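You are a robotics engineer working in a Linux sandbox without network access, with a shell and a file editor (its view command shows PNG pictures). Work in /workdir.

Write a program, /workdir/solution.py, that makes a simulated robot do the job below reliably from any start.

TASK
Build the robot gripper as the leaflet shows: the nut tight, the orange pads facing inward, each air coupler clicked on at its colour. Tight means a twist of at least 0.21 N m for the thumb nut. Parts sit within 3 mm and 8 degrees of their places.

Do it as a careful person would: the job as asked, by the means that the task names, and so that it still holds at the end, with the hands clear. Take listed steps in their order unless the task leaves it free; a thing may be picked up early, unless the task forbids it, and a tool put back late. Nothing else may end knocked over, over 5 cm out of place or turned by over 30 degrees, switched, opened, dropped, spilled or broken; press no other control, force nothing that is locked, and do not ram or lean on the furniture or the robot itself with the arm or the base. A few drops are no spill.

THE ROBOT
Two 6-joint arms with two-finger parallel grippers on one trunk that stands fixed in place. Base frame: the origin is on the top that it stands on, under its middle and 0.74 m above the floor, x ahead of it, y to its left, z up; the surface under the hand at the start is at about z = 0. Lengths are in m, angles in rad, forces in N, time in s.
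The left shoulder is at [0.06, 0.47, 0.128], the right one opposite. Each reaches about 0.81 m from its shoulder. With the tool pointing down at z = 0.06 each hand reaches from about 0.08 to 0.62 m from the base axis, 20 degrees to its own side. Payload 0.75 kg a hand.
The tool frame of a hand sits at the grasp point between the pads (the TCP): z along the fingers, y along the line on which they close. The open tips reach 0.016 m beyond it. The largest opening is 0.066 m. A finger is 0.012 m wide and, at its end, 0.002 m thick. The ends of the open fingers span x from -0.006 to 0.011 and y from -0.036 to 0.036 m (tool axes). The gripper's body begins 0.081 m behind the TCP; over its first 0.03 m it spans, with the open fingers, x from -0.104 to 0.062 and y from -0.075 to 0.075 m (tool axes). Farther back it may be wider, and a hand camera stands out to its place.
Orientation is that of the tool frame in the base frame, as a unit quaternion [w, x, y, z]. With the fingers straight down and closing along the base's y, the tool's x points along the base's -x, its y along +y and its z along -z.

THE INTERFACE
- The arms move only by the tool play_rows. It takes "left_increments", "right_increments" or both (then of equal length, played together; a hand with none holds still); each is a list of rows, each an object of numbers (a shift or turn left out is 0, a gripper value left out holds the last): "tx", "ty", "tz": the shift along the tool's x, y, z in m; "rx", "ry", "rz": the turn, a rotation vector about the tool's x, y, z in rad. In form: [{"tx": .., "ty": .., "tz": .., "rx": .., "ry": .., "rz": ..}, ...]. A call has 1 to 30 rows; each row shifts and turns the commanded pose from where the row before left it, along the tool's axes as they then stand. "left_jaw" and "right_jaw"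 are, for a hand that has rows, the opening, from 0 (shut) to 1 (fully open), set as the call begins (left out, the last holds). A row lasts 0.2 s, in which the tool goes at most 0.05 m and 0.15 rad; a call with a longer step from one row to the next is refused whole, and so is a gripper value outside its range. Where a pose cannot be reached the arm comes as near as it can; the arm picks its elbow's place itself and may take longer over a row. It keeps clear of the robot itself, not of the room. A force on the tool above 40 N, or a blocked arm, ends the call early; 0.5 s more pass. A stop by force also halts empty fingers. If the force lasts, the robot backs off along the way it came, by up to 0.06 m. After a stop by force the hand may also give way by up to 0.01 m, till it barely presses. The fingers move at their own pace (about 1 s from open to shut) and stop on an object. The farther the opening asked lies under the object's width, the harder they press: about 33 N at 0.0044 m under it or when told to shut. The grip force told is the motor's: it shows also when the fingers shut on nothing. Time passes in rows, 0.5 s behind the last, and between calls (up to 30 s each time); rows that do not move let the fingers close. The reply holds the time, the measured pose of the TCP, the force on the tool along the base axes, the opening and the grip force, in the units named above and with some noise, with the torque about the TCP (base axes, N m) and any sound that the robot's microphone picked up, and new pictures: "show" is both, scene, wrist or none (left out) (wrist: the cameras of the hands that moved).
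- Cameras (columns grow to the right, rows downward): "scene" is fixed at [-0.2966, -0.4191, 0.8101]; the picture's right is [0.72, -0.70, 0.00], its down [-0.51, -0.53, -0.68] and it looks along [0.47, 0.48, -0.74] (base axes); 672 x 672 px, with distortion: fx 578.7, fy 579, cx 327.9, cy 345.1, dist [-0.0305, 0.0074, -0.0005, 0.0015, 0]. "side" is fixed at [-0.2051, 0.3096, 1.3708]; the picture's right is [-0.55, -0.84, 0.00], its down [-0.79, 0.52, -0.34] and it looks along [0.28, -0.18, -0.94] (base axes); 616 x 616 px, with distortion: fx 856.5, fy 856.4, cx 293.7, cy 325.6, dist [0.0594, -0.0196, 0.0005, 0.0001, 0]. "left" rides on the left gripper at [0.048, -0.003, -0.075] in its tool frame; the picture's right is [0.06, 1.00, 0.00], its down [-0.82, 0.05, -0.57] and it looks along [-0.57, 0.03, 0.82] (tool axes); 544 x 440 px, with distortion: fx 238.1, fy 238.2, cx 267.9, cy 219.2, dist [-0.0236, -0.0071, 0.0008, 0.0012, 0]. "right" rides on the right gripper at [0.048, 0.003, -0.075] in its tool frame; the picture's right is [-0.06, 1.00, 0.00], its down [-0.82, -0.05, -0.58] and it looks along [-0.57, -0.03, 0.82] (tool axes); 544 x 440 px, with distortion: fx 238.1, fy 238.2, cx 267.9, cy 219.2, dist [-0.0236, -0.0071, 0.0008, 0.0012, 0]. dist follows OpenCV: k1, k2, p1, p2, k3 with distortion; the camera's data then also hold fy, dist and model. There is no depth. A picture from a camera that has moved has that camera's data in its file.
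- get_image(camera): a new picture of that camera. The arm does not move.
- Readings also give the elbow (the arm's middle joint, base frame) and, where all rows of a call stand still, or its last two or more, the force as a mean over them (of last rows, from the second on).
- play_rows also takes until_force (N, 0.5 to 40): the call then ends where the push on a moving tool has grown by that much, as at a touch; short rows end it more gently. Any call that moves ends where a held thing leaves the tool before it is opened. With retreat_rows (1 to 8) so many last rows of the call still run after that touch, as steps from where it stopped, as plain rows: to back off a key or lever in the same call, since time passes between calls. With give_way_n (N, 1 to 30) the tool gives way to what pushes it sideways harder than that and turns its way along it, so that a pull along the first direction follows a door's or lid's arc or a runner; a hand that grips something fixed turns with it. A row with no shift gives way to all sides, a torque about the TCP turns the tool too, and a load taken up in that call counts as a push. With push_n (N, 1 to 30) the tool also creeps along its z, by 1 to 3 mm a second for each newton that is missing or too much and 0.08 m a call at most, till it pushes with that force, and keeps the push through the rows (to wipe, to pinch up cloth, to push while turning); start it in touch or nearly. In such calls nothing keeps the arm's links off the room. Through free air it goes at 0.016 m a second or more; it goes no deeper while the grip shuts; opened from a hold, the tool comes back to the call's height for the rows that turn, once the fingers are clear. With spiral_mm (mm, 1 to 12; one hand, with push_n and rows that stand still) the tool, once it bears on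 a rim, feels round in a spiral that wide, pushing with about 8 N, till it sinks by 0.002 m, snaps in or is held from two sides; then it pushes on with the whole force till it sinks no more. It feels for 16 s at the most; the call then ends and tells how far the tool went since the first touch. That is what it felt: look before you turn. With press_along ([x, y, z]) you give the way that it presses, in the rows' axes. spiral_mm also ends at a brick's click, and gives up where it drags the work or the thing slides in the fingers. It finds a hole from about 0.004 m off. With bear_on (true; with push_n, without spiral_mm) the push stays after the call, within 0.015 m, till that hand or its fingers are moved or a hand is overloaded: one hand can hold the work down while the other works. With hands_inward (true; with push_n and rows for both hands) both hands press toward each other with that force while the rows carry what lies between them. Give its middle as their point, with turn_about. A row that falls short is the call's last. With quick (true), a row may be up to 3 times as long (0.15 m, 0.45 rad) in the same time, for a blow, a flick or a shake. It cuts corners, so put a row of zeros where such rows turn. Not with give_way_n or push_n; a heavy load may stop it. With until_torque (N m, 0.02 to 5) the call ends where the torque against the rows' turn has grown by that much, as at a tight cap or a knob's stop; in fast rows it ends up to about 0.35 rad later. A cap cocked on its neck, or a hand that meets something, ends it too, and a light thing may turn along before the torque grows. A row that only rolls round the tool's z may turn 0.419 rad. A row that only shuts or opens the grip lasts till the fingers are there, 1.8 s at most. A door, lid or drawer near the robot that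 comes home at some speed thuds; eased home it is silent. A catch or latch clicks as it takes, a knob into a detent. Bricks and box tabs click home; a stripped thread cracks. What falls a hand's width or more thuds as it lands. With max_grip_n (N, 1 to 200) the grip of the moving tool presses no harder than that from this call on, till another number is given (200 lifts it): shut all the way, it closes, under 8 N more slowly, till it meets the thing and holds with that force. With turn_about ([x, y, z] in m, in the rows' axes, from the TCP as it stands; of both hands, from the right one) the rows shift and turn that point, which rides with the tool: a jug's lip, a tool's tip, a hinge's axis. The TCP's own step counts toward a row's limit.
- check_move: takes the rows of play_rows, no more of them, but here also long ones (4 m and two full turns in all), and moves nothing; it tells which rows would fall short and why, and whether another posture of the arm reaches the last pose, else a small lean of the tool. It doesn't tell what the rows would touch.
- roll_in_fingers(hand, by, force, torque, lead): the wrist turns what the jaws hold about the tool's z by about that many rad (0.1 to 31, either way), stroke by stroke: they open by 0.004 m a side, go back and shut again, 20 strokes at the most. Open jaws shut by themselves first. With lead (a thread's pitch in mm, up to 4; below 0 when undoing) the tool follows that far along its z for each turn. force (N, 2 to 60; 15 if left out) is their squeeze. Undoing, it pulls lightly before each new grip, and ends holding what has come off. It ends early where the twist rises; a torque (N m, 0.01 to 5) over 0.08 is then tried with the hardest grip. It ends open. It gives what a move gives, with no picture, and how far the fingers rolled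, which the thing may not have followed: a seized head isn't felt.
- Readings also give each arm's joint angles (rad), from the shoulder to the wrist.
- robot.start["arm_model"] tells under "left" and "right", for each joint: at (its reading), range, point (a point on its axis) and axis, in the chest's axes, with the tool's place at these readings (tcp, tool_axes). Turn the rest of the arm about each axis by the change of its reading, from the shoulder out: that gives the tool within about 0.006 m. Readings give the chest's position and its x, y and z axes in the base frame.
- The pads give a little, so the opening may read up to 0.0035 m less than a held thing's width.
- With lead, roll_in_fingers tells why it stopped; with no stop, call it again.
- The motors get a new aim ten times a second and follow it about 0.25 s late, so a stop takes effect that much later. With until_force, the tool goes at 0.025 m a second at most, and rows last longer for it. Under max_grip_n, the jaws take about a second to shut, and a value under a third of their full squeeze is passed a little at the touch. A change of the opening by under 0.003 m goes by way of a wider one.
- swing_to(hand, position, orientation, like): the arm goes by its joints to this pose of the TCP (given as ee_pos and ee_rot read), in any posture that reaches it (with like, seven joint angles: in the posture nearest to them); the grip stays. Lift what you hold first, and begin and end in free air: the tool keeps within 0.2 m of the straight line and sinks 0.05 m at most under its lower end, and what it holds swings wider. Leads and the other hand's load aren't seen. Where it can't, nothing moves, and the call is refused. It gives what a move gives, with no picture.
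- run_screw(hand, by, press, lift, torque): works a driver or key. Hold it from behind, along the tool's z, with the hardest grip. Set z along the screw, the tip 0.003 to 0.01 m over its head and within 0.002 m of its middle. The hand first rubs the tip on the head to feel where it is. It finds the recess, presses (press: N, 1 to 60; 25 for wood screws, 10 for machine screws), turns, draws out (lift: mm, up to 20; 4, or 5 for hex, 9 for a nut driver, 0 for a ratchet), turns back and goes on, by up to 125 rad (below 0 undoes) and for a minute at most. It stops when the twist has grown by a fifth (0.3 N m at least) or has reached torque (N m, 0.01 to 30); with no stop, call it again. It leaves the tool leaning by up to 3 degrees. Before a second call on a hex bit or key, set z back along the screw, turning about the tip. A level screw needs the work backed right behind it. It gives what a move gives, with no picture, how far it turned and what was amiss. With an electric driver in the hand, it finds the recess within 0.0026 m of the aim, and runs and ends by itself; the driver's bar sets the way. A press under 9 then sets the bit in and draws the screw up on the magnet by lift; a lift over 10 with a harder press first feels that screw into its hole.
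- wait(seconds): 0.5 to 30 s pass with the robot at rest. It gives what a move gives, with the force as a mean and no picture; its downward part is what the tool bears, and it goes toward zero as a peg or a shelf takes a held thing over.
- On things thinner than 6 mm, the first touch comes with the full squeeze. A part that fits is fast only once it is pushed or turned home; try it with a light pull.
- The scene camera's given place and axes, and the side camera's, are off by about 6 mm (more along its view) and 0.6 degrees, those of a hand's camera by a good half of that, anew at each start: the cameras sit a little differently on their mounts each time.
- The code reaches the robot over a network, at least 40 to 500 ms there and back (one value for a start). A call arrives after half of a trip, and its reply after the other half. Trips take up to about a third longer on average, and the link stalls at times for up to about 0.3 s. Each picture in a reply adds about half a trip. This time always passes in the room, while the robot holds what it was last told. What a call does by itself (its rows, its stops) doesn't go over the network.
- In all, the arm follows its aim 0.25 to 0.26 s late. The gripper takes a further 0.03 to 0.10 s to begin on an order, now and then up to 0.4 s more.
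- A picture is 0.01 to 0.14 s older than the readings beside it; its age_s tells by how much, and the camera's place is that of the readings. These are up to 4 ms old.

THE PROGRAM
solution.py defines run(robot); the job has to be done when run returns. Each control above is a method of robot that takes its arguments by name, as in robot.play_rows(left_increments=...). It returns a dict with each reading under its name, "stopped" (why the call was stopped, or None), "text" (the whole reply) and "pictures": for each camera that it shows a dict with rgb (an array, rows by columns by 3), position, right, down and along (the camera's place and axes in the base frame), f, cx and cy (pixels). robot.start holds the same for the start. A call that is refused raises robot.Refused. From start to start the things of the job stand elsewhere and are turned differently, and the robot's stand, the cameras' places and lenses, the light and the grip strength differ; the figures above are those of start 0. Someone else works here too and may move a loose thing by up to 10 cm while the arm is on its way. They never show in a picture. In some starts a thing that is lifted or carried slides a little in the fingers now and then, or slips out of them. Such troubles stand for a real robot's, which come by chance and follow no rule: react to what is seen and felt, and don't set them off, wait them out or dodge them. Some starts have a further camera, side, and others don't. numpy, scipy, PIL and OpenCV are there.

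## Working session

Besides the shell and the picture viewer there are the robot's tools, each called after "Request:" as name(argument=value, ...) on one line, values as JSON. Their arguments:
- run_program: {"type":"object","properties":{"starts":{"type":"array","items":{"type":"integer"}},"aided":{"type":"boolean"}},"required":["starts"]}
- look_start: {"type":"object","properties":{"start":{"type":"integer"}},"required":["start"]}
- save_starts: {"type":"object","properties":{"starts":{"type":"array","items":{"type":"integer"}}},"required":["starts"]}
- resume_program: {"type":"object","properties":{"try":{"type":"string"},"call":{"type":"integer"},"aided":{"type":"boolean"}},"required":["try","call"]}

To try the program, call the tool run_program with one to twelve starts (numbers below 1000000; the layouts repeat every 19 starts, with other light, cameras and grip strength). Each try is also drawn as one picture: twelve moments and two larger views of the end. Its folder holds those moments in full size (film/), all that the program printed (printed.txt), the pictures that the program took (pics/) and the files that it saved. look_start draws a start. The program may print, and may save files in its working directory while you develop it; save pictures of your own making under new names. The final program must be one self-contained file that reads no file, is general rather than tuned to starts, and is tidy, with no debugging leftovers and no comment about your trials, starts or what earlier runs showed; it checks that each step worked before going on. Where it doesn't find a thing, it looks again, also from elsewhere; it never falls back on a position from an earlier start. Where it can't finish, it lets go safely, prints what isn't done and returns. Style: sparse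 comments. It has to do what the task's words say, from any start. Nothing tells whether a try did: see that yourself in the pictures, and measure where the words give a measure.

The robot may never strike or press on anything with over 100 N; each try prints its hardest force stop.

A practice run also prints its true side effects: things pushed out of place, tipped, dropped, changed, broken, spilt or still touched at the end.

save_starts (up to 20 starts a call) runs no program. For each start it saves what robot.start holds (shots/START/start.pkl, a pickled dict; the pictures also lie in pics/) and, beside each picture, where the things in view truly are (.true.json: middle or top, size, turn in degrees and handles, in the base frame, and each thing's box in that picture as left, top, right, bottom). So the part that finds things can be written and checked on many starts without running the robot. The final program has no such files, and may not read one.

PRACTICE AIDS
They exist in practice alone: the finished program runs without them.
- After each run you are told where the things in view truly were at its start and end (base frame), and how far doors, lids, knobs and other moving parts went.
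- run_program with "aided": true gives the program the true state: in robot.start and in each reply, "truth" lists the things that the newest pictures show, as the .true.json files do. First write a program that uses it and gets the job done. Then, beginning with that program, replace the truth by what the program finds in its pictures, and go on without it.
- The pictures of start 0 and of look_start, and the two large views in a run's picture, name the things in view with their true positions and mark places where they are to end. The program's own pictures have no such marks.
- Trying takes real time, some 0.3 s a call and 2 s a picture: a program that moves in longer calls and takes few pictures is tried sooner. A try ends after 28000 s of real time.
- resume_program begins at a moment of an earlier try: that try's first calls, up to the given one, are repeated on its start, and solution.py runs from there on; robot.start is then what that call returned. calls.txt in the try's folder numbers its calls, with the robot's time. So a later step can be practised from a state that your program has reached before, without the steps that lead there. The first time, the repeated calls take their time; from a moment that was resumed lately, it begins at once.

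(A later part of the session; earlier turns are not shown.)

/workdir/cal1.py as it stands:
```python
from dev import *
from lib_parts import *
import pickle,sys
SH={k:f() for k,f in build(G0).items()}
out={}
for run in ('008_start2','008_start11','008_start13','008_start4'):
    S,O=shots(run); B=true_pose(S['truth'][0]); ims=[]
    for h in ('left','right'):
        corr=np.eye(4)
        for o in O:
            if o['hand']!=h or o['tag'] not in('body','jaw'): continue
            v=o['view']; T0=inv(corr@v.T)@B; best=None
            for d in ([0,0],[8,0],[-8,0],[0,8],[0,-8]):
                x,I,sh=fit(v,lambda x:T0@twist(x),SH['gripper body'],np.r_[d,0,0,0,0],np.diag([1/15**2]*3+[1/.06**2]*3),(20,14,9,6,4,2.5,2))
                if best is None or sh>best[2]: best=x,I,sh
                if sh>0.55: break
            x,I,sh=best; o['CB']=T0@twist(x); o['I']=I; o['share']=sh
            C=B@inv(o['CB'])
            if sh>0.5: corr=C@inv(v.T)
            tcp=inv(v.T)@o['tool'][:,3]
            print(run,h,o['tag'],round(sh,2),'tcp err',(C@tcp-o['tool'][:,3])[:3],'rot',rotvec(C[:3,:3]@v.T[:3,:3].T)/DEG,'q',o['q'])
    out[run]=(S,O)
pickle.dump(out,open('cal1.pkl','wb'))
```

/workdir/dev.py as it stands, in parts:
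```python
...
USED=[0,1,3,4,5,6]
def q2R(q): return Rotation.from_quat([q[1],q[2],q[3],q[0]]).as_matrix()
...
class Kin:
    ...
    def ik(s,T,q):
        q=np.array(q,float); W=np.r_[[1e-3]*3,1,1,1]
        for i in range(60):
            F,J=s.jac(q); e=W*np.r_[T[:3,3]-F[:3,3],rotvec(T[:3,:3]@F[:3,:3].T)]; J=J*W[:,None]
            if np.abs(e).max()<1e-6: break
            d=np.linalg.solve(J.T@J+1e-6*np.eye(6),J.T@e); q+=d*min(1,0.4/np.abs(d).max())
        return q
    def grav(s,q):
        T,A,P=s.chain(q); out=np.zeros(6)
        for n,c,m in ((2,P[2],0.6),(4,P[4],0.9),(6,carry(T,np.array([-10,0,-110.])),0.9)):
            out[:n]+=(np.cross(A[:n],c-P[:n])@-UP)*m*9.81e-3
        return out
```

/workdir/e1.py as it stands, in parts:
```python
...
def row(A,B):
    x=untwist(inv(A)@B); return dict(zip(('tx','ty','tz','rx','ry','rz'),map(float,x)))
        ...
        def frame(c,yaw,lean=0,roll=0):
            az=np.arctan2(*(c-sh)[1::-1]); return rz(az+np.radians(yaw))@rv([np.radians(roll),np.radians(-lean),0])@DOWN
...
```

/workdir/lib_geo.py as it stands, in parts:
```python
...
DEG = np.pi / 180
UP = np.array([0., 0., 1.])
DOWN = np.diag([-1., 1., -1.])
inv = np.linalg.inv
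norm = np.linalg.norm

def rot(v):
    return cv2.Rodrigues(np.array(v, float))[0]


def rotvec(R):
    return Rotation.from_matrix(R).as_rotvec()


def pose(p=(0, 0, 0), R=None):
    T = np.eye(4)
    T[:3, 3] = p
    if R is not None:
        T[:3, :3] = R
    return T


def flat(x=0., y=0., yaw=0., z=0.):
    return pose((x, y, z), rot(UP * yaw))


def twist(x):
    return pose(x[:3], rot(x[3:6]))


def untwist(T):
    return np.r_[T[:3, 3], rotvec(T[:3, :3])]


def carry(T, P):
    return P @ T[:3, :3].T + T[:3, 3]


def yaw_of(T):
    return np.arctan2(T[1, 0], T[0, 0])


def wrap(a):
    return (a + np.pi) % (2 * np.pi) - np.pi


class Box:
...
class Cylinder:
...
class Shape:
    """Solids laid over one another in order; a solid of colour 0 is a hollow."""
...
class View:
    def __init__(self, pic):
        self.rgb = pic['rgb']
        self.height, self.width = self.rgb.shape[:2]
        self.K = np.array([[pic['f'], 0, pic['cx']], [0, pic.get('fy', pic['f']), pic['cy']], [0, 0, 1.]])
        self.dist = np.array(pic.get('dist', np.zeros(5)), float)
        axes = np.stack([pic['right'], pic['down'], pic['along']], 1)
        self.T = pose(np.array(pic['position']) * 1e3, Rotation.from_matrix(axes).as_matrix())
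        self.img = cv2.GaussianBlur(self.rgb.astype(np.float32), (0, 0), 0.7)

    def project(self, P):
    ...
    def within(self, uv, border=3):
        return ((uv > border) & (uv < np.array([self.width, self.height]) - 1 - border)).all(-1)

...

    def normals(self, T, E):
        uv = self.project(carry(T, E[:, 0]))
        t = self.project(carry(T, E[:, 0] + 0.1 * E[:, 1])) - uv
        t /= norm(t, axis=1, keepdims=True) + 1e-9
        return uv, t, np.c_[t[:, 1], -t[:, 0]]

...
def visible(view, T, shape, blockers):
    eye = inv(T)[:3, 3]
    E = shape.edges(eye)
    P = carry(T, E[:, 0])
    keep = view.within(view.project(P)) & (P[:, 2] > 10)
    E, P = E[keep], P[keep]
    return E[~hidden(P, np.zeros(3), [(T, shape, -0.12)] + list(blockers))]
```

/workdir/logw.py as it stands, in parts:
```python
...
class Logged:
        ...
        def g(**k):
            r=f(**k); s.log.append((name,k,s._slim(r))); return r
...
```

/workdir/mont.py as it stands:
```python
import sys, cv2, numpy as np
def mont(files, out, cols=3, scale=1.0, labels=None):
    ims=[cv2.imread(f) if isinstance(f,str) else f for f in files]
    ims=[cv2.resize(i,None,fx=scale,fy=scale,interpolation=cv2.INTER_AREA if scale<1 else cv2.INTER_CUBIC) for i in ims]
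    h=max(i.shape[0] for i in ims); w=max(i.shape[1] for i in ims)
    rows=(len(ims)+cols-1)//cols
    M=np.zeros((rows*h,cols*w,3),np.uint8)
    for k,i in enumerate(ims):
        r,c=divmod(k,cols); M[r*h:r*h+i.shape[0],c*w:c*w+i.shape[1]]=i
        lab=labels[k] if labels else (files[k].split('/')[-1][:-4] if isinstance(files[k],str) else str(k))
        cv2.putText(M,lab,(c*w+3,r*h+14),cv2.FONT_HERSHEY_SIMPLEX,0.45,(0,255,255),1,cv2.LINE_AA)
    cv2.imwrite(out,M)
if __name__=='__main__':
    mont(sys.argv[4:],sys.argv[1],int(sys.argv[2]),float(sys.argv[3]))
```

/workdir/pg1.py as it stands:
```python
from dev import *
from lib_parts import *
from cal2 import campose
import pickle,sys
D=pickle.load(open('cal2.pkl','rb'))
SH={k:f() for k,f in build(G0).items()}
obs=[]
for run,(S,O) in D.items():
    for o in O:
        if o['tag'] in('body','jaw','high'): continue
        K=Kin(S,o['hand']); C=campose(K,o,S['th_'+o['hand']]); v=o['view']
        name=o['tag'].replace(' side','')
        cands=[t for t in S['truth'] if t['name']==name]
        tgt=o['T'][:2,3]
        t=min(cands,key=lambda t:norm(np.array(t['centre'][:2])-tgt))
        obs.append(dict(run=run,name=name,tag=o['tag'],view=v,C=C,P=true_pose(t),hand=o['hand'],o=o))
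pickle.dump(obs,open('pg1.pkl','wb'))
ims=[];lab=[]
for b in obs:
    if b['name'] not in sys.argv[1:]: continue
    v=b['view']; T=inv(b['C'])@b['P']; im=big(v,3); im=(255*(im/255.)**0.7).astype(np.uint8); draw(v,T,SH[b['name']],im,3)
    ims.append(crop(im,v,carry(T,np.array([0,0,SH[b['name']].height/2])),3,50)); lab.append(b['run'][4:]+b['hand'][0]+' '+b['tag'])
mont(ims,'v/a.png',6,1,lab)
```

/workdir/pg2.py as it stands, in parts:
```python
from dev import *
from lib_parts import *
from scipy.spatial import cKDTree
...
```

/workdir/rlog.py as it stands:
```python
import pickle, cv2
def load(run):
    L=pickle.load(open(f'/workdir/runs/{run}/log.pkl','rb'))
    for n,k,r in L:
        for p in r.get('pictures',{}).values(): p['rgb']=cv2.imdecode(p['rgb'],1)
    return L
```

View /workdir/v/a.png

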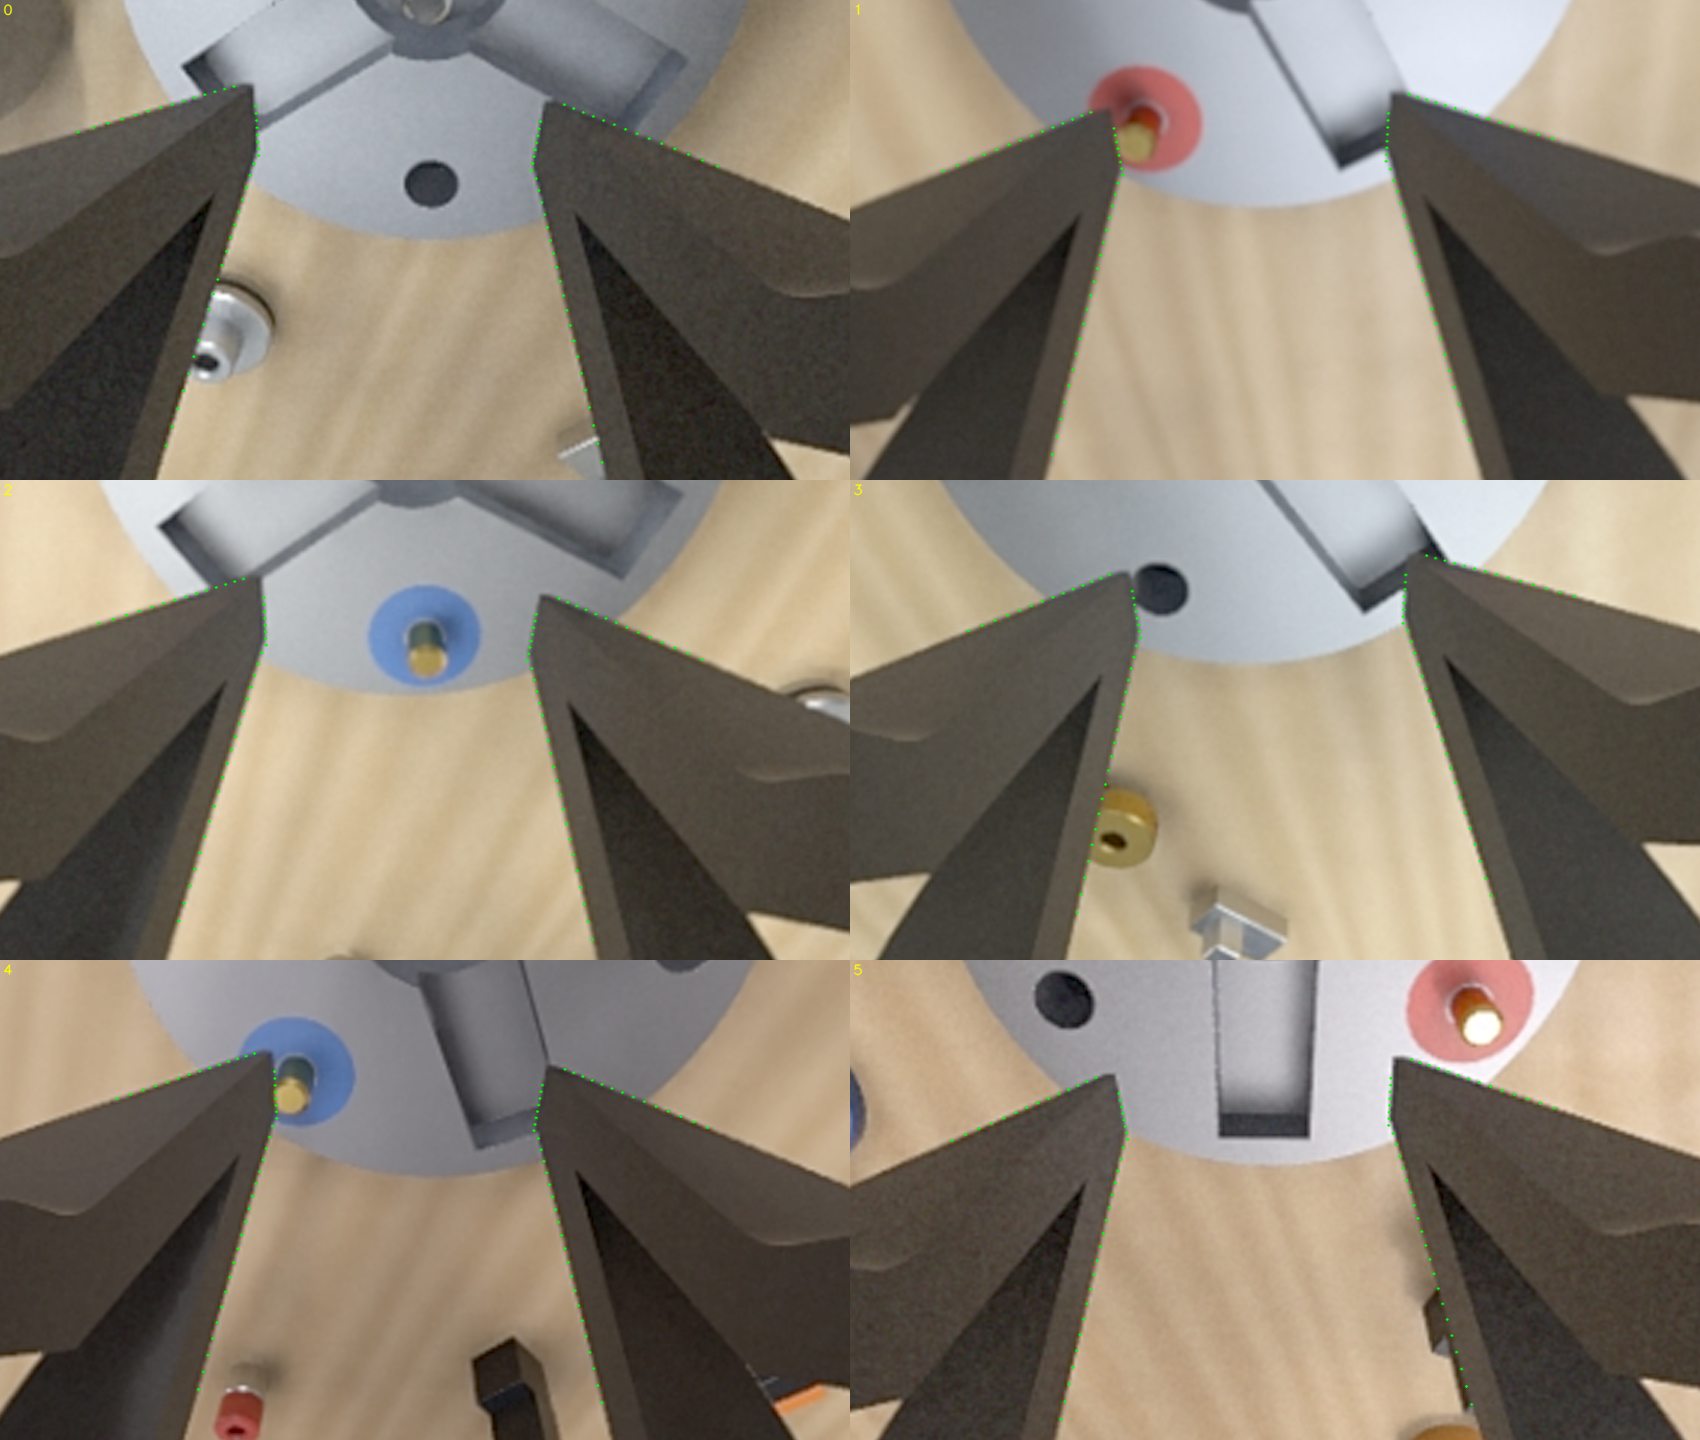

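```bash
cd /workdir && cat > sg1.py <<'E'
from dev import *
import pickle
R=[]
for run in ('008_start2','008_start11','008_start13','008_start4'):
    L=rlog.load(run); S=L[0][2]
    for h in ('left','right'):
        K=Kin(S,h); prev=np.array(S[h+'_joint angles'])[USED]
        for i,(n,k,r) in enumerate(L):
            if n=='swing_to' and k['hand']==h:
                T=pose(np.array(k['position'])*1e3,q2R(k['orientation']))
                r2=L[i+2][2] if i+2<len(L) and L[i+1][0]=='note' else r
                q=np.array(r2[h+'_joint angles'])[USED]; qc=K.ik(T,q); q1=np.array(r[h+'_joint angles'])[USED]
                R.append((run+h,q-qc,qc-prev,K.grav(q),q,q1-qc,r['time_s']-[x for x in L[:i] if 'time_s' in x[2]][-1][2]['time_s'],np.abs(qc-prev).max())); prev=qc
pickle.dump(R,open('sg1.pkl','wb'))
off=np.array([r[1] for r in R])*1e3; mv=np.array([r[2] for r in R]); g=np.array([r[3] for r in R]); lab=np.array([r[0] for r in R]); off1=np.array([r[5] for r in R])*1e3
print(len(R), 'dur',np.polyfit([r[7] for r in R],[r[6] for r in R],1))
for j in range(6):
    ok=(np.abs(mv[:,j])>0.06)&(np.abs(off).max(1)<80); sg=np.sign(mv[:,j]); A=np.c_[np.ones(len(sg)),g[:,j],sg,sg*np.abs(g[:,j])]
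    if j in(0,5): A=A[:,[0,2]]
    c=np.linalg.lstsq(A[ok],off[ok,j],rcond=None)[0]; e=off[:,j]-A@c
    print(j,c,'rms',e[ok].std().round(2),'g',g[:,j].min().round(2),g[:,j].max().round(2),'settle',np.mean(((off-off1)[:,j]*sg)[ok]).round(2))
    print('    f per arm',np.array([-np.mean((e*sg)[ok&(lab==l)]) for l in sorted(set(lab))]),'bias',np.array([np.mean(e[ok&(lab==l)]) for l in sorted(set(lab))]))
K=Kin(S,'left'); print(K.ax,K.pt,K.T0,K.lim,K.q0)
E
python3 sg1.py
```

```text
158 dur [0.63 1.19]
0 [ 0.23 -4.48] rms 2.48 g 0.0 0.0 settle 0.23
    f per arm [-1.54  0.2   1.24 -1.3   1.79  0.16 -0.71  0.44] bias [-0.58 -0.35  0.26 -0.6   0.07  1.18 -0.04  0.13]
1 [-0.12  2.14 -0.73 -1.25] rms 1.78 g 2.99 11.97 settle 0.75
    f per arm [-0.26 -0.22  0.05 -0.19  0.64 -0.04  0.    0.09] bias [-0.03 -0.08 -0.44  0.34  0.71 -0.41 -0.4   0.45]
2 [-2.34  2.22  7.69 -3.05] rms 2.82 g 4.68 5.5 settle 1.35
    f per arm [ 0.55  0.3   1.55 -1.29  0.27  0.36  0.12 -1.66] bias [ 0.33 -0.02  0.13 -0.49 -1.49 -0.33  1.15  0.73]
3 [  -0.25 -573.4     0.69 -591.57] rms 2.08 g -0.18 0.18 settle 0.34
    f per arm [-0.43 -0.72  2.27 -0.42  0.9  -1.39 -0.4   0.19] bias [-0.21  0.8   0.71 -1.42  1.85 -0.11 -2.44  0.8 ]
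4 [ 0.08  6.57 -0.84 -3.19] rms 3.09 g -0.06 0.51 settle 1.03
    f per arm [ 0.76 -0.23 -0.54 -0.3   0.46  1.19 -0.   -1.16] bias [-1.05  0.62  0.25  0.43  0.81  0.38 -0.85 -0.77]
5 [-0.51 -5.51] rms 3.42 g -0.02 0.02 settle 1.5
    f per arm [ 0.34 -0.08 -0.81 -0.3   0.27 -0.03 -0.06  0.77] bias [-1.46  0.03 -1.06  0.68 -0.18  0.75  0.55  0.61]
[[ 0.    0.   -1.  ]
 [ 0.65  0.76  0.  ]
 [ 0.65  0.76  0.  ]
 [-0.76  0.65 -0.04]
 [ 0.65  0.76 -0.  ]
 [ 0.02 -0.01  1.  ]] [[ 60.09 469.99  79.9 ]
 [ 60.09 469.99 127.9 ]
 [137.98 402.57 415.9 ]
 [289.15 271.74 423.6 ]
 [364.64 206.43 427.5 ]
 [362.84 207.83 322.8 ]] [[ -1.     0.    -0.02 361.34]
 [  0.     1.     0.01 209.23]
 [  0.02   0.01  -1.   227.8 ]
 [  0.     0.     0.     1.  ]] [[-3.05  3.05]
 [-1.82  1.22]
 [ 0.03  3.11]
 [-3.05  3.05]
 [-1.83  2.2 ]
 [-3.05  3.05]] [0.71 0.15 1.38 0.   1.63 0.71]
```

```bash
cd /workdir && cp lib_parts.py old_parts.py && sed -i 's/from lib_parts import/from old_parts import/' cal1.py pg1.py pg2.py && cat > lib_parts.py <<'E'
from lib_geo import *
STEEL, GREY, BLUE, RED, ORANGE, BLACK, YELLOW, BRASS, BRONZE = range(1, 10)
TOP = 51.
PORT = 47.1
POST = 7.3


def around(radius, degrees, z=0.):
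    return flat(yaw=degrees * DEG) @ flat(radius, z=z)


def body_shape():
    solids = [Cylinder(62, (5, TOP), GREY)]
    solids += [Box((0, 55), (-10.4, 10.4), (TOP - 12, TOP), 0, a * DEG) for a in (60, 180, 300)]
    solids += [Cylinder(18.3, (TOP - 27, TOP), 0), Cylinder(6.1, (TOP - 20, TOP), 0, (PORT, 0)),
               Cylinder(3.8, (TOP - 27, TOP + 25), STEEL)]
    for angle, colour in ((120, RED), (240, BLUE)):
        at = around(PORT, angle)[:2, 3]
        solids += [Cylinder(12.4, (TOP - 1, TOP), colour, at), Cylinder(3.8, (TOP - .5, TOP + 10.7), BRASS, at)]
    return Shape(solids, 2.2)


def coupler_shape(colour):
    return Shape([Cylinder(7.4, (0, 17), STEEL), Cylinder(8.05, (15.8, 27), colour), Cylinder(3, (15, 27), 0)], 1.)


class Kind:
    """A sort of part. Its frame has z up from its foot and, if it has sides, x outward once fitted.

    hold: where the fingertips take it; widths: its width there, closing along its y and its x;
    seats: its places in the body's frame; gates: the heights of its foot at which it must be in line.
    """

    def __init__(self, name, shape, hold, widths, seats, gates):
        self.name, self.shape, self.hold, self.widths = name, shape, np.array(hold, float), widths
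        self.seats, self.gates, self.round = seats, gates, len(widths) == 1


BODY = Kind('body', body_shape(), (0, 0, 0), (0, 0), [], [])
PISTON = Kind('piston', Shape([Cylinder(17.45, (4.7, 12.5), STEEL), Cylinder(17.45, (4.7, 8.3), BLACK),
                               Cylinder(8.45, (12, 27), STEEL), Cylinder(4.6, (-1, 27), 0)]),
              (0, 0, 19.5), [17.6], [flat(z=TOP - 27)], [TOP + 25, TOP])
RING = Kind('bronze ring', Shape([Cylinder(17.1, (0, 13), BRONZE), Cylinder(10.6, (-1, 13), 0)]),
            (0, 0, 7), [35.6], [flat(z=TOP - 13)], [TOP])
SLIDE = Kind('jaw slide', Shape([Box((-17.5, 17.5), (-9.45, 9.45), (0, 12.1), STEEL),
                                 Box((POST - 5.25, POST + 5.25), (-5.2, 5.2), (11, 26), STEEL)]),
             (POST, 0, 15), [11, 11], [around(36.5, a, TOP - 12) for a in (60, 180, 300)], [TOP])
COVER = Kind('round cover', Shape([Cylinder(27.8, (0, 10), BLUE), Cylinder(5, (-1, 10), 0)]),
             (0, 0, 3), [56], [flat(z=TOP)], [TOP + 25])
NUT = Kind('thumb nut', Shape([Cylinder(13.65, (6.5, 17), BRASS), Cylinder(4.5, (-1, 17), 0)]),
           (0, 0, 7), [28], [flat(z=TOP + 10)], [TOP + 25])
FINGER = Kind('gripper finger', Shape([Box((-9.75, 9.75), (-9.65, 9.65), (0, 22.2), BLACK),
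                                       Box((-9.2, 1.7), (-9.65, 9.65), (22, 52.5), BLACK),
                                       Box((-14.8, -9.2), (-9.65, 9.65), (34.4, 52.5), ORANGE)]),
              (-5, 0, 37), [20, 17], [around(36.5 + POST, a, TOP) for a in (60, 180, 300)], [TOP + 14])
RED_COUPLER = Kind('red air coupler', coupler_shape(RED), (0, 0, 16), [16], [around(PORT, 120, TOP)], [TOP + 10.7])
BLUE_COUPLER = Kind('blue air coupler', coupler_shape(BLUE), (0, 0, 16), [16], [around(PORT, 240, TOP)], [TOP + 10.7])
SENSOR = Kind('jaw sensor', Shape([Cylinder(5.7, (0, 31), STEEL), Cylinder(5.95, (30.3, 42), YELLOW)], 1.),
              (0, 0, 29), [12], [around(PORT, 0, TOP - 18)], [TOP])
ORDER = [PISTON, RING, SLIDE, SLIDE, SLIDE, COVER, NUT, FINGER, FINGER, FINGER, RED_COUPLER, BLUE_COUPLER, SENSOR]
E
cat > lib_arm.py <<'E'
from lib_geo import *
JOINTS = [0, 1, 3, 4, 5, 6]
TIP = 15.5
FULL_OPENING = 66.
# Outline of one finger as the hand's camera sees it: tool x, depth behind the pad, tool z.
FINGER_OUTLINE = np.array([[[8.7, 2.24, 14.5], [13.6, 13.3, -10.5]],
                           [[-1., 0., TIP], [7., 0., TIP]],
                           [[-2., .13, 13.5], [-16.4, 4.15, -25.5]]])


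def both_fingers(P, opening):
    return [P * [1, s, 1] + [0, s * opening / 2, 0] for s in (-1, 1)]


def finger_edges(opening):
    rows = []
    for lines in both_fingers(FINGER_OUTLINE, opening):
        for (a, b), n in zip(lines, (14, 8, 20)):
            rows += [[p, (b - a) / norm(b - a), UP] for p in np.linspace(a, b, n)]
    return np.array(rows)


def hand_points(opening):
    """Points on the fingers' surface, and on the rest of the hand, in the tool frame."""
    wedge = [[x, t, TIP - d] for d in (0, 4, 8, 13, 19, 26, 34, 42)
             for x in np.linspace(-2.5 - .37 * d, 8.5 + .2 * d, 4) for t in (.1 * d, 2 + .44 * d)]
    root = [[x, t, z] for x in (-28, -5, 18) for t in (5, 25, 42) for z in (-35, -60)]
    housing = [[x, y, z] for x in (-110, -70, 35, 68) for y in (-28, 28) for z in (-75, -135)]
    housing += [[x, y, z] for x in (-35, 35) for y in (-78, 78) for z in (-78, -115)]
    housing += [[x, y, -210] for x in (-45, 45) for y in (-45, 45)]
    return (np.concatenate(both_fingers(np.array(wedge), opening)),
            np.concatenate(both_fingers(np.array(root, float), opening) + [housing]))


class Arm:
    """One arm. Its poses are true ones: the joint readings plus calibrated offsets."""

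    def __init__(self, robot, side):
        self.robot, self.side = robot, side
        start = robot.start
        model = start['arm_model'][side]
        chest = pose(np.array(start['chest position']) * 1e3, proper(np.array(start['chest axes']).T))
        self.zero, self.limits = np.array(model['at'])[JOINTS], np.array(model['range'])[JOINTS]
        axes = np.array(model['axis'])[JOINTS] @ chest[:3, :3].T
        self.axes = axes / norm(axes, axis=1, keepdims=True)
        self.points = carry(chest, np.array(model['point'])[JOINTS] * 1e3)
        self.rest = chest @ pose(np.array(model['tcp']) * 1e3, proper(np.array(model['tool_axes']).T))
        self.shoulder = self.points[1]
        self.wrist = carry(inv(self.rest), self.points[4])
        self.span = norm(self.points[2] - self.shoulder) + norm(self.points[4] - self.points[2])
        self.offsets, self.way = np.zeros(6), np.zeros(6)
        self.take(start)
        self.aim, self.synced = self.q.copy(), False
        self.mount = self.nominal_mount = inv(self.fk(self.q)) @ View(start['pictures'][side]).T

    def chain(self, q):
        T, axes, points = np.eye(4), [], []
        for a, p, turn in zip(self.axes, self.points, q - self.zero):
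            axes.append(T[:3, :3] @ a)
            points.append(carry(T, p))
            R = rot(a * turn)
            T = T @ pose(p - R @ p, R)
        return T @ self.rest, np.array(axes), np.array(points)

    def fk(self, q):
        return self.chain(q)[0]

    def jacobian(self, q):
        T, axes, points = self.chain(q)
        return T, np.c_[np.cross(axes, T[:3, 3] - points), axes].T

    def stretch(self, T):
        return norm(carry(T, self.wrist) - self.shoulder) / self.span

    def solve(self, T, near=None):
        """Joint readings at which the tool truly stands at T, or None."""
        if self.stretch(T) > 0.997:
            return None
        if near is None:
            q = np.array([0., 0.3, 1.3, 0., 1.6, 0.])
            here, there = self.chain(q)[2][4] - self.shoulder, carry(T, self.wrist) - self.shoulder
            q[0] = self.axes[0, 2] * wrap(np.arctan2(there[1], there[0]) - np.arctan2(here[1], here[0]))
            q[5] = yaw_of(inv(self.fk(q)) @ T)
        else:
            q = near + self.offsets
        weight = np.r_[[2e-3] * 3, 1, 1, 1]
        for _ in range(30):
            F, J = self.jacobian(q)
            miss = weight * np.r_[T[:3, 3] - F[:3, 3], rotvec(T[:3, :3] @ F[:3, :3].T)]
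            if np.abs(miss).max() < 2e-5:
                q = q - self.offsets
                q[5] = wrap(q[5]) if near is None else q[5]
                return q if self.room(q) > 0.02 else None
            J = J * weight[:, None]
            step = np.linalg.solve(J.T @ J + 1e-6 * np.eye(6), J.T @ miss)
            q = q + step * min(1, 0.4 / np.abs(step).max())
        return None

    def room(self, q):
        return np.minimum(q - self.limits[:, 0], self.limits[:, 1] - q).min()

    def softness(self, q):
        """How far each joint sags from its aim, and how far its friction holds it back."""
        T, axes, points = self.chain(q)
        load = np.zeros(3)
        for centre, weight in ((points[2], 5.9e-3), (points[4], 8.8e-3), (carry(T, UP * -110), 8.8e-3)):
            load -= np.cross(axes[:3], centre - points[:3])[:, 2] * weight
        sag = np.array([0, 2.14 * load[1], 1.77 * load[2], 0, 0, 0])
        friction = np.array([5.5, 1.5 + 1.25 * abs(load[1]), 9.5, 2.5, 2.5, 6.5])
        return sag * 1e-3, friction * 1e-3

    def take(self, reply):
        q = np.array(reply[self.side + '_joint angles'])[JOINTS]
        T, J = self.jacobian(q)
        self.q = q + np.linalg.pinv(J[:3]) @ (np.array(reply[self.side + '_ee_pos']) * 1e3 - T[:3, 3])
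        self.opening = reply[self.side + '_width'] * 1e3
        self.force = np.array(reply[self.side + '_contact_force'])
        self.reply = reply

    @property
    def tool(self):
        return self.fk(self.q + self.offsets)

    def swing(self, q):
        """Goes by the joints to the readings q."""
        sag, friction = self.softness(q)
        way = np.sign(q - self.q) * (np.abs(q - self.q) > 0.002)
        aim = q - sag + 0.85 * way * friction
        T = self.fk(aim)
        x, y, z, w = Rotation.from_matrix(T[:3, :3]).as_quat().tolist()
        self.take(self.robot.swing_to(hand=self.side, position=(T[:3, 3] / 1e3).tolist(),
                                      orientation=[w, x, y, z], like=np.insert(aim, 2, 0.).tolist()))
        self.aim, self.way, self.synced = aim, way, not self.reply['stopped']

    def play(self, rows, opening=None, **options):
        options[self.side + '_increments'] = rows
        if opening is not None:
            options[self.side + '_jaw'] = float(np.clip(opening / FULL_OPENING, 0, 1))
        self.take(self.robot.play_rows(**options))
        if self.reply['stopped']:
            self.synced, self.way = False, np.zeros(6)

    def follow(self, path, **options):
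        """Moves through true poses, leading each joint by its sag and friction."""
        q, way, aim, rows = self.q, self.way, self.aim, []
        sag, friction = self.softness(q)
        lead, anchor = (aim - q + sag) / friction, q
        for T in path:
            q = self.solve(T, q)
            if q is None:
                raise Trouble('out of reach')
            sag, friction = self.softness(q)
            moving = np.abs(q - anchor) > 7e-4
            turned = moving & (np.sign(q - anchor) != way)
            way = np.where(turned, np.sign(q - anchor), way)
            lead, anchor = np.where(turned, way, lead), np.where(moving, q, anchor)
            before, aim = self.fk(aim), q - sag + lead * friction
            step = untwist(inv(before) @ self.fk(aim))
            rows.append(dict(zip(('tx', 'ty', 'tz', 'rx', 'ry', 'rz'), (step / [1e3, 1e3, 1e3, 1, 1, 1]).tolist())))
        self.aim, self.way = aim, way
        self.play(rows + [{}], **options)

    def line(self, T, pace=25., **options):
        """Moves straight to T, by at most pace mm a row."""
        here = self.tool
        shift, turn = T[:3, 3] - here[:3, 3], rotvec(here[:3, :3].T @ T[:3, :3])
        n = int(min(28, max(norm(shift) / pace, norm(turn) / 0.1) + 1))
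        self.follow([pose(here[:3, 3] + u * shift, here[:3, :3] @ rot(u * turn))
                     for u in np.arange(1, n + 1) / n], **options)

    def grip(self, opening, **options):
        self.play([{}], opening, **options)

    def look(self):
        if self.side not in self.reply.get('pictures', {}):
            self.play([{}], show='wrist')
        return self.view(self.reply['pictures'][self.side])

    def view(self, picture):
        """The hand's picture, with its true pose and the fingers masked out."""
        view = View(picture)
        view.T = self.tool @ self.mount
        outline = np.array([[8.7, 0, TIP], [8.7, 2.2, TIP], [17.6, 22, -30], [19, 70, -32], [-30, 90, -62],
                            [-31, 8, -64], [-16.4, 4.1, -25.5], [-1.7, 0, TIP]])
        for corners in both_fingers(outline, self.opening):
            P = carry(inv(self.mount), corners)
            uv = P[:, :2] / P[:, 2:] * view.K.diagonal()[:2] + view.K[:2, 2]
            cv2.fillPoly(view.covered, [uv.round().astype(np.int32)], 1)
        view.covered = cv2.dilate(view.covered, np.ones((7, 7), np.uint8))
        return view
E
python3 - <<'E'
s=open('/workdir/lib_geo.py').read()
s=s.replace("def rot(v):",'''class Trouble(Exception):
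    """A step didn't go as planned."""


def proper(R):
    return Rotation.from_matrix(R).as_matrix()


def rot(v):''')
s=s.replace("Rotation.from_matrix(axes).as_matrix())\n","proper(axes))\n        self.covered = np.zeros((self.height, self.width), np.uint8)\n")
s=s.replace("""    def normals(self""","""    def shows(self, P):
        uv = self.project(P)
        u, v = np.clip(uv + .5, 0, [self.width - 1, self.height - 1]).astype(int).T
        return self.within(uv) & (P[..., 2] > 10) & (self.covered[v, u] == 0).T

    def normals(self""")
s=s.replace("keep = view.within(view.project(P)) & (P[:, 2] > 10)","keep = view.shows(P)")
open('/workdir/lib_geo.py','w').write(s)
E
cat > t1.py <<'E'
from dev import *
from lib_arm import *
import time
L=rlog.load('008_start2')
class R: start=L[0][2]
a=Arm(R,'left'); print(a.span,a.wrist,a.shoulder,a.mount)
t=time.time()
for p in ([300,100,100],[200,450,30],[100,100,30],[560,300,30]):
    for y in (0,1.5,3,-1.5):
        T=pose(p,rot(UP*y)@DOWN); q=a.solve(T); print(p,y,q, None if q is None else np.array(a.softness(q))[:,1:3].ravel()*1e3)
print(time.time()-t)
ims=[]
for n,k,r in L:
    if n=='play_rows' and 'left_jaw' in k:
        a.take(r); a.mount=a.nominal_mount@twist(np.array([.54,1.3,-1.5,.003,.004,0])); v=a.look(); im=(255*(v.rgb[...,::-1]/255.)**.6).astype(np.uint8).copy(); im[v.covered>0,1]+=50; ims.append(im)
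ims.append(cv2.resize(L[0][2]['pictures']['side']['rgb'][...,::-1],(440,440))); ims.append(cv2.resize(L[0][2]['pictures']['scene']['rgb'][...,::-1],(440,440)))
mont(ims,'v/a.png',3)
E
python3 t1.py
```

```text
605.926208880684 [  -0.11   -0.08 -199.74] [ 60.19 469.89 128.2 ] [[  0.06  -0.82  -0.58  47.91]
 [  1.     0.05   0.03  -2.46]
 [  0.    -0.58   0.82 -74.3 ]
 [  0.     0.     0.     1.  ]]
[300, 100, 100] 0 [1.   0.34 1.55 0.   1.26 0.99] [18.57  8.9  12.34  9.5 ]
[300, 100, 100] 1.5 [1.   0.34 1.55 0.   1.26 2.49] [18.56  8.9  12.34  9.5 ]
[300, 100, 100] 3 [ 1.    0.34  1.55 -0.    1.26 -2.29] [18.56  8.9  12.34  9.5 ]
[300, 100, 100] -1.5 [ 1.    0.34  1.55 -0.    1.26 -0.5 ] [18.56  8.9  12.34  9.5 ]
[200, 450, 30] 0 [ 0.14 -0.5   2.76  0.    0.88  0.14] [4.18 7.22 3.94 9.5 ]
[200, 450, 30] 1.5 [ 0.14 -0.5   2.76  0.    0.88  1.64] [4.18 7.22 3.94 9.5 ]
[200, 450, 30] 3 None None
[200, 450, 30] -1.5 [ 0.14 -0.5   2.76 -0.    0.88 -1.36] [4.18 7.22 3.94 9.5 ]
[100, 100, 30] 0 [1.46 0.24 1.96 0.   0.95 1.46] [15.64  7.57 10.64  9.5 ]
[100, 100, 30] 1.5 [1.46 0.24 1.96 0.   0.94 2.96] [15.64  7.57 10.64  9.5 ]
[100, 100, 30] 3 [ 1.46  0.24  1.96 -0.    0.94 -1.82] [15.64  7.58 10.63  9.5 ]
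[100, 100, 30] -1.5 [ 1.46  0.24  1.96 -0.    0.95 -0.04] [15.64  7.57 10.64  9.5 ]
[560, 300, 30] 0 [0.33 0.71 1.15 0.   1.28 0.33] [22.93  8.94 14.89  9.5 ]
[560, 300, 30] 1.5 [0.33 0.71 1.15 0.   1.28 1.83] [22.92  8.94 14.89  9.5 ]
[560, 300, 30] 3 [ 0.33  0.71  1.15 -0.    1.28 -2.96] [22.92  8.95 14.89  9.5 ]
[560, 300, 30] -1.5 [ 0.33  0.71  1.15 -0.    1.28 -1.17] [22.92  8.95 14.89  9.5 ]
0.10718011856079102
```

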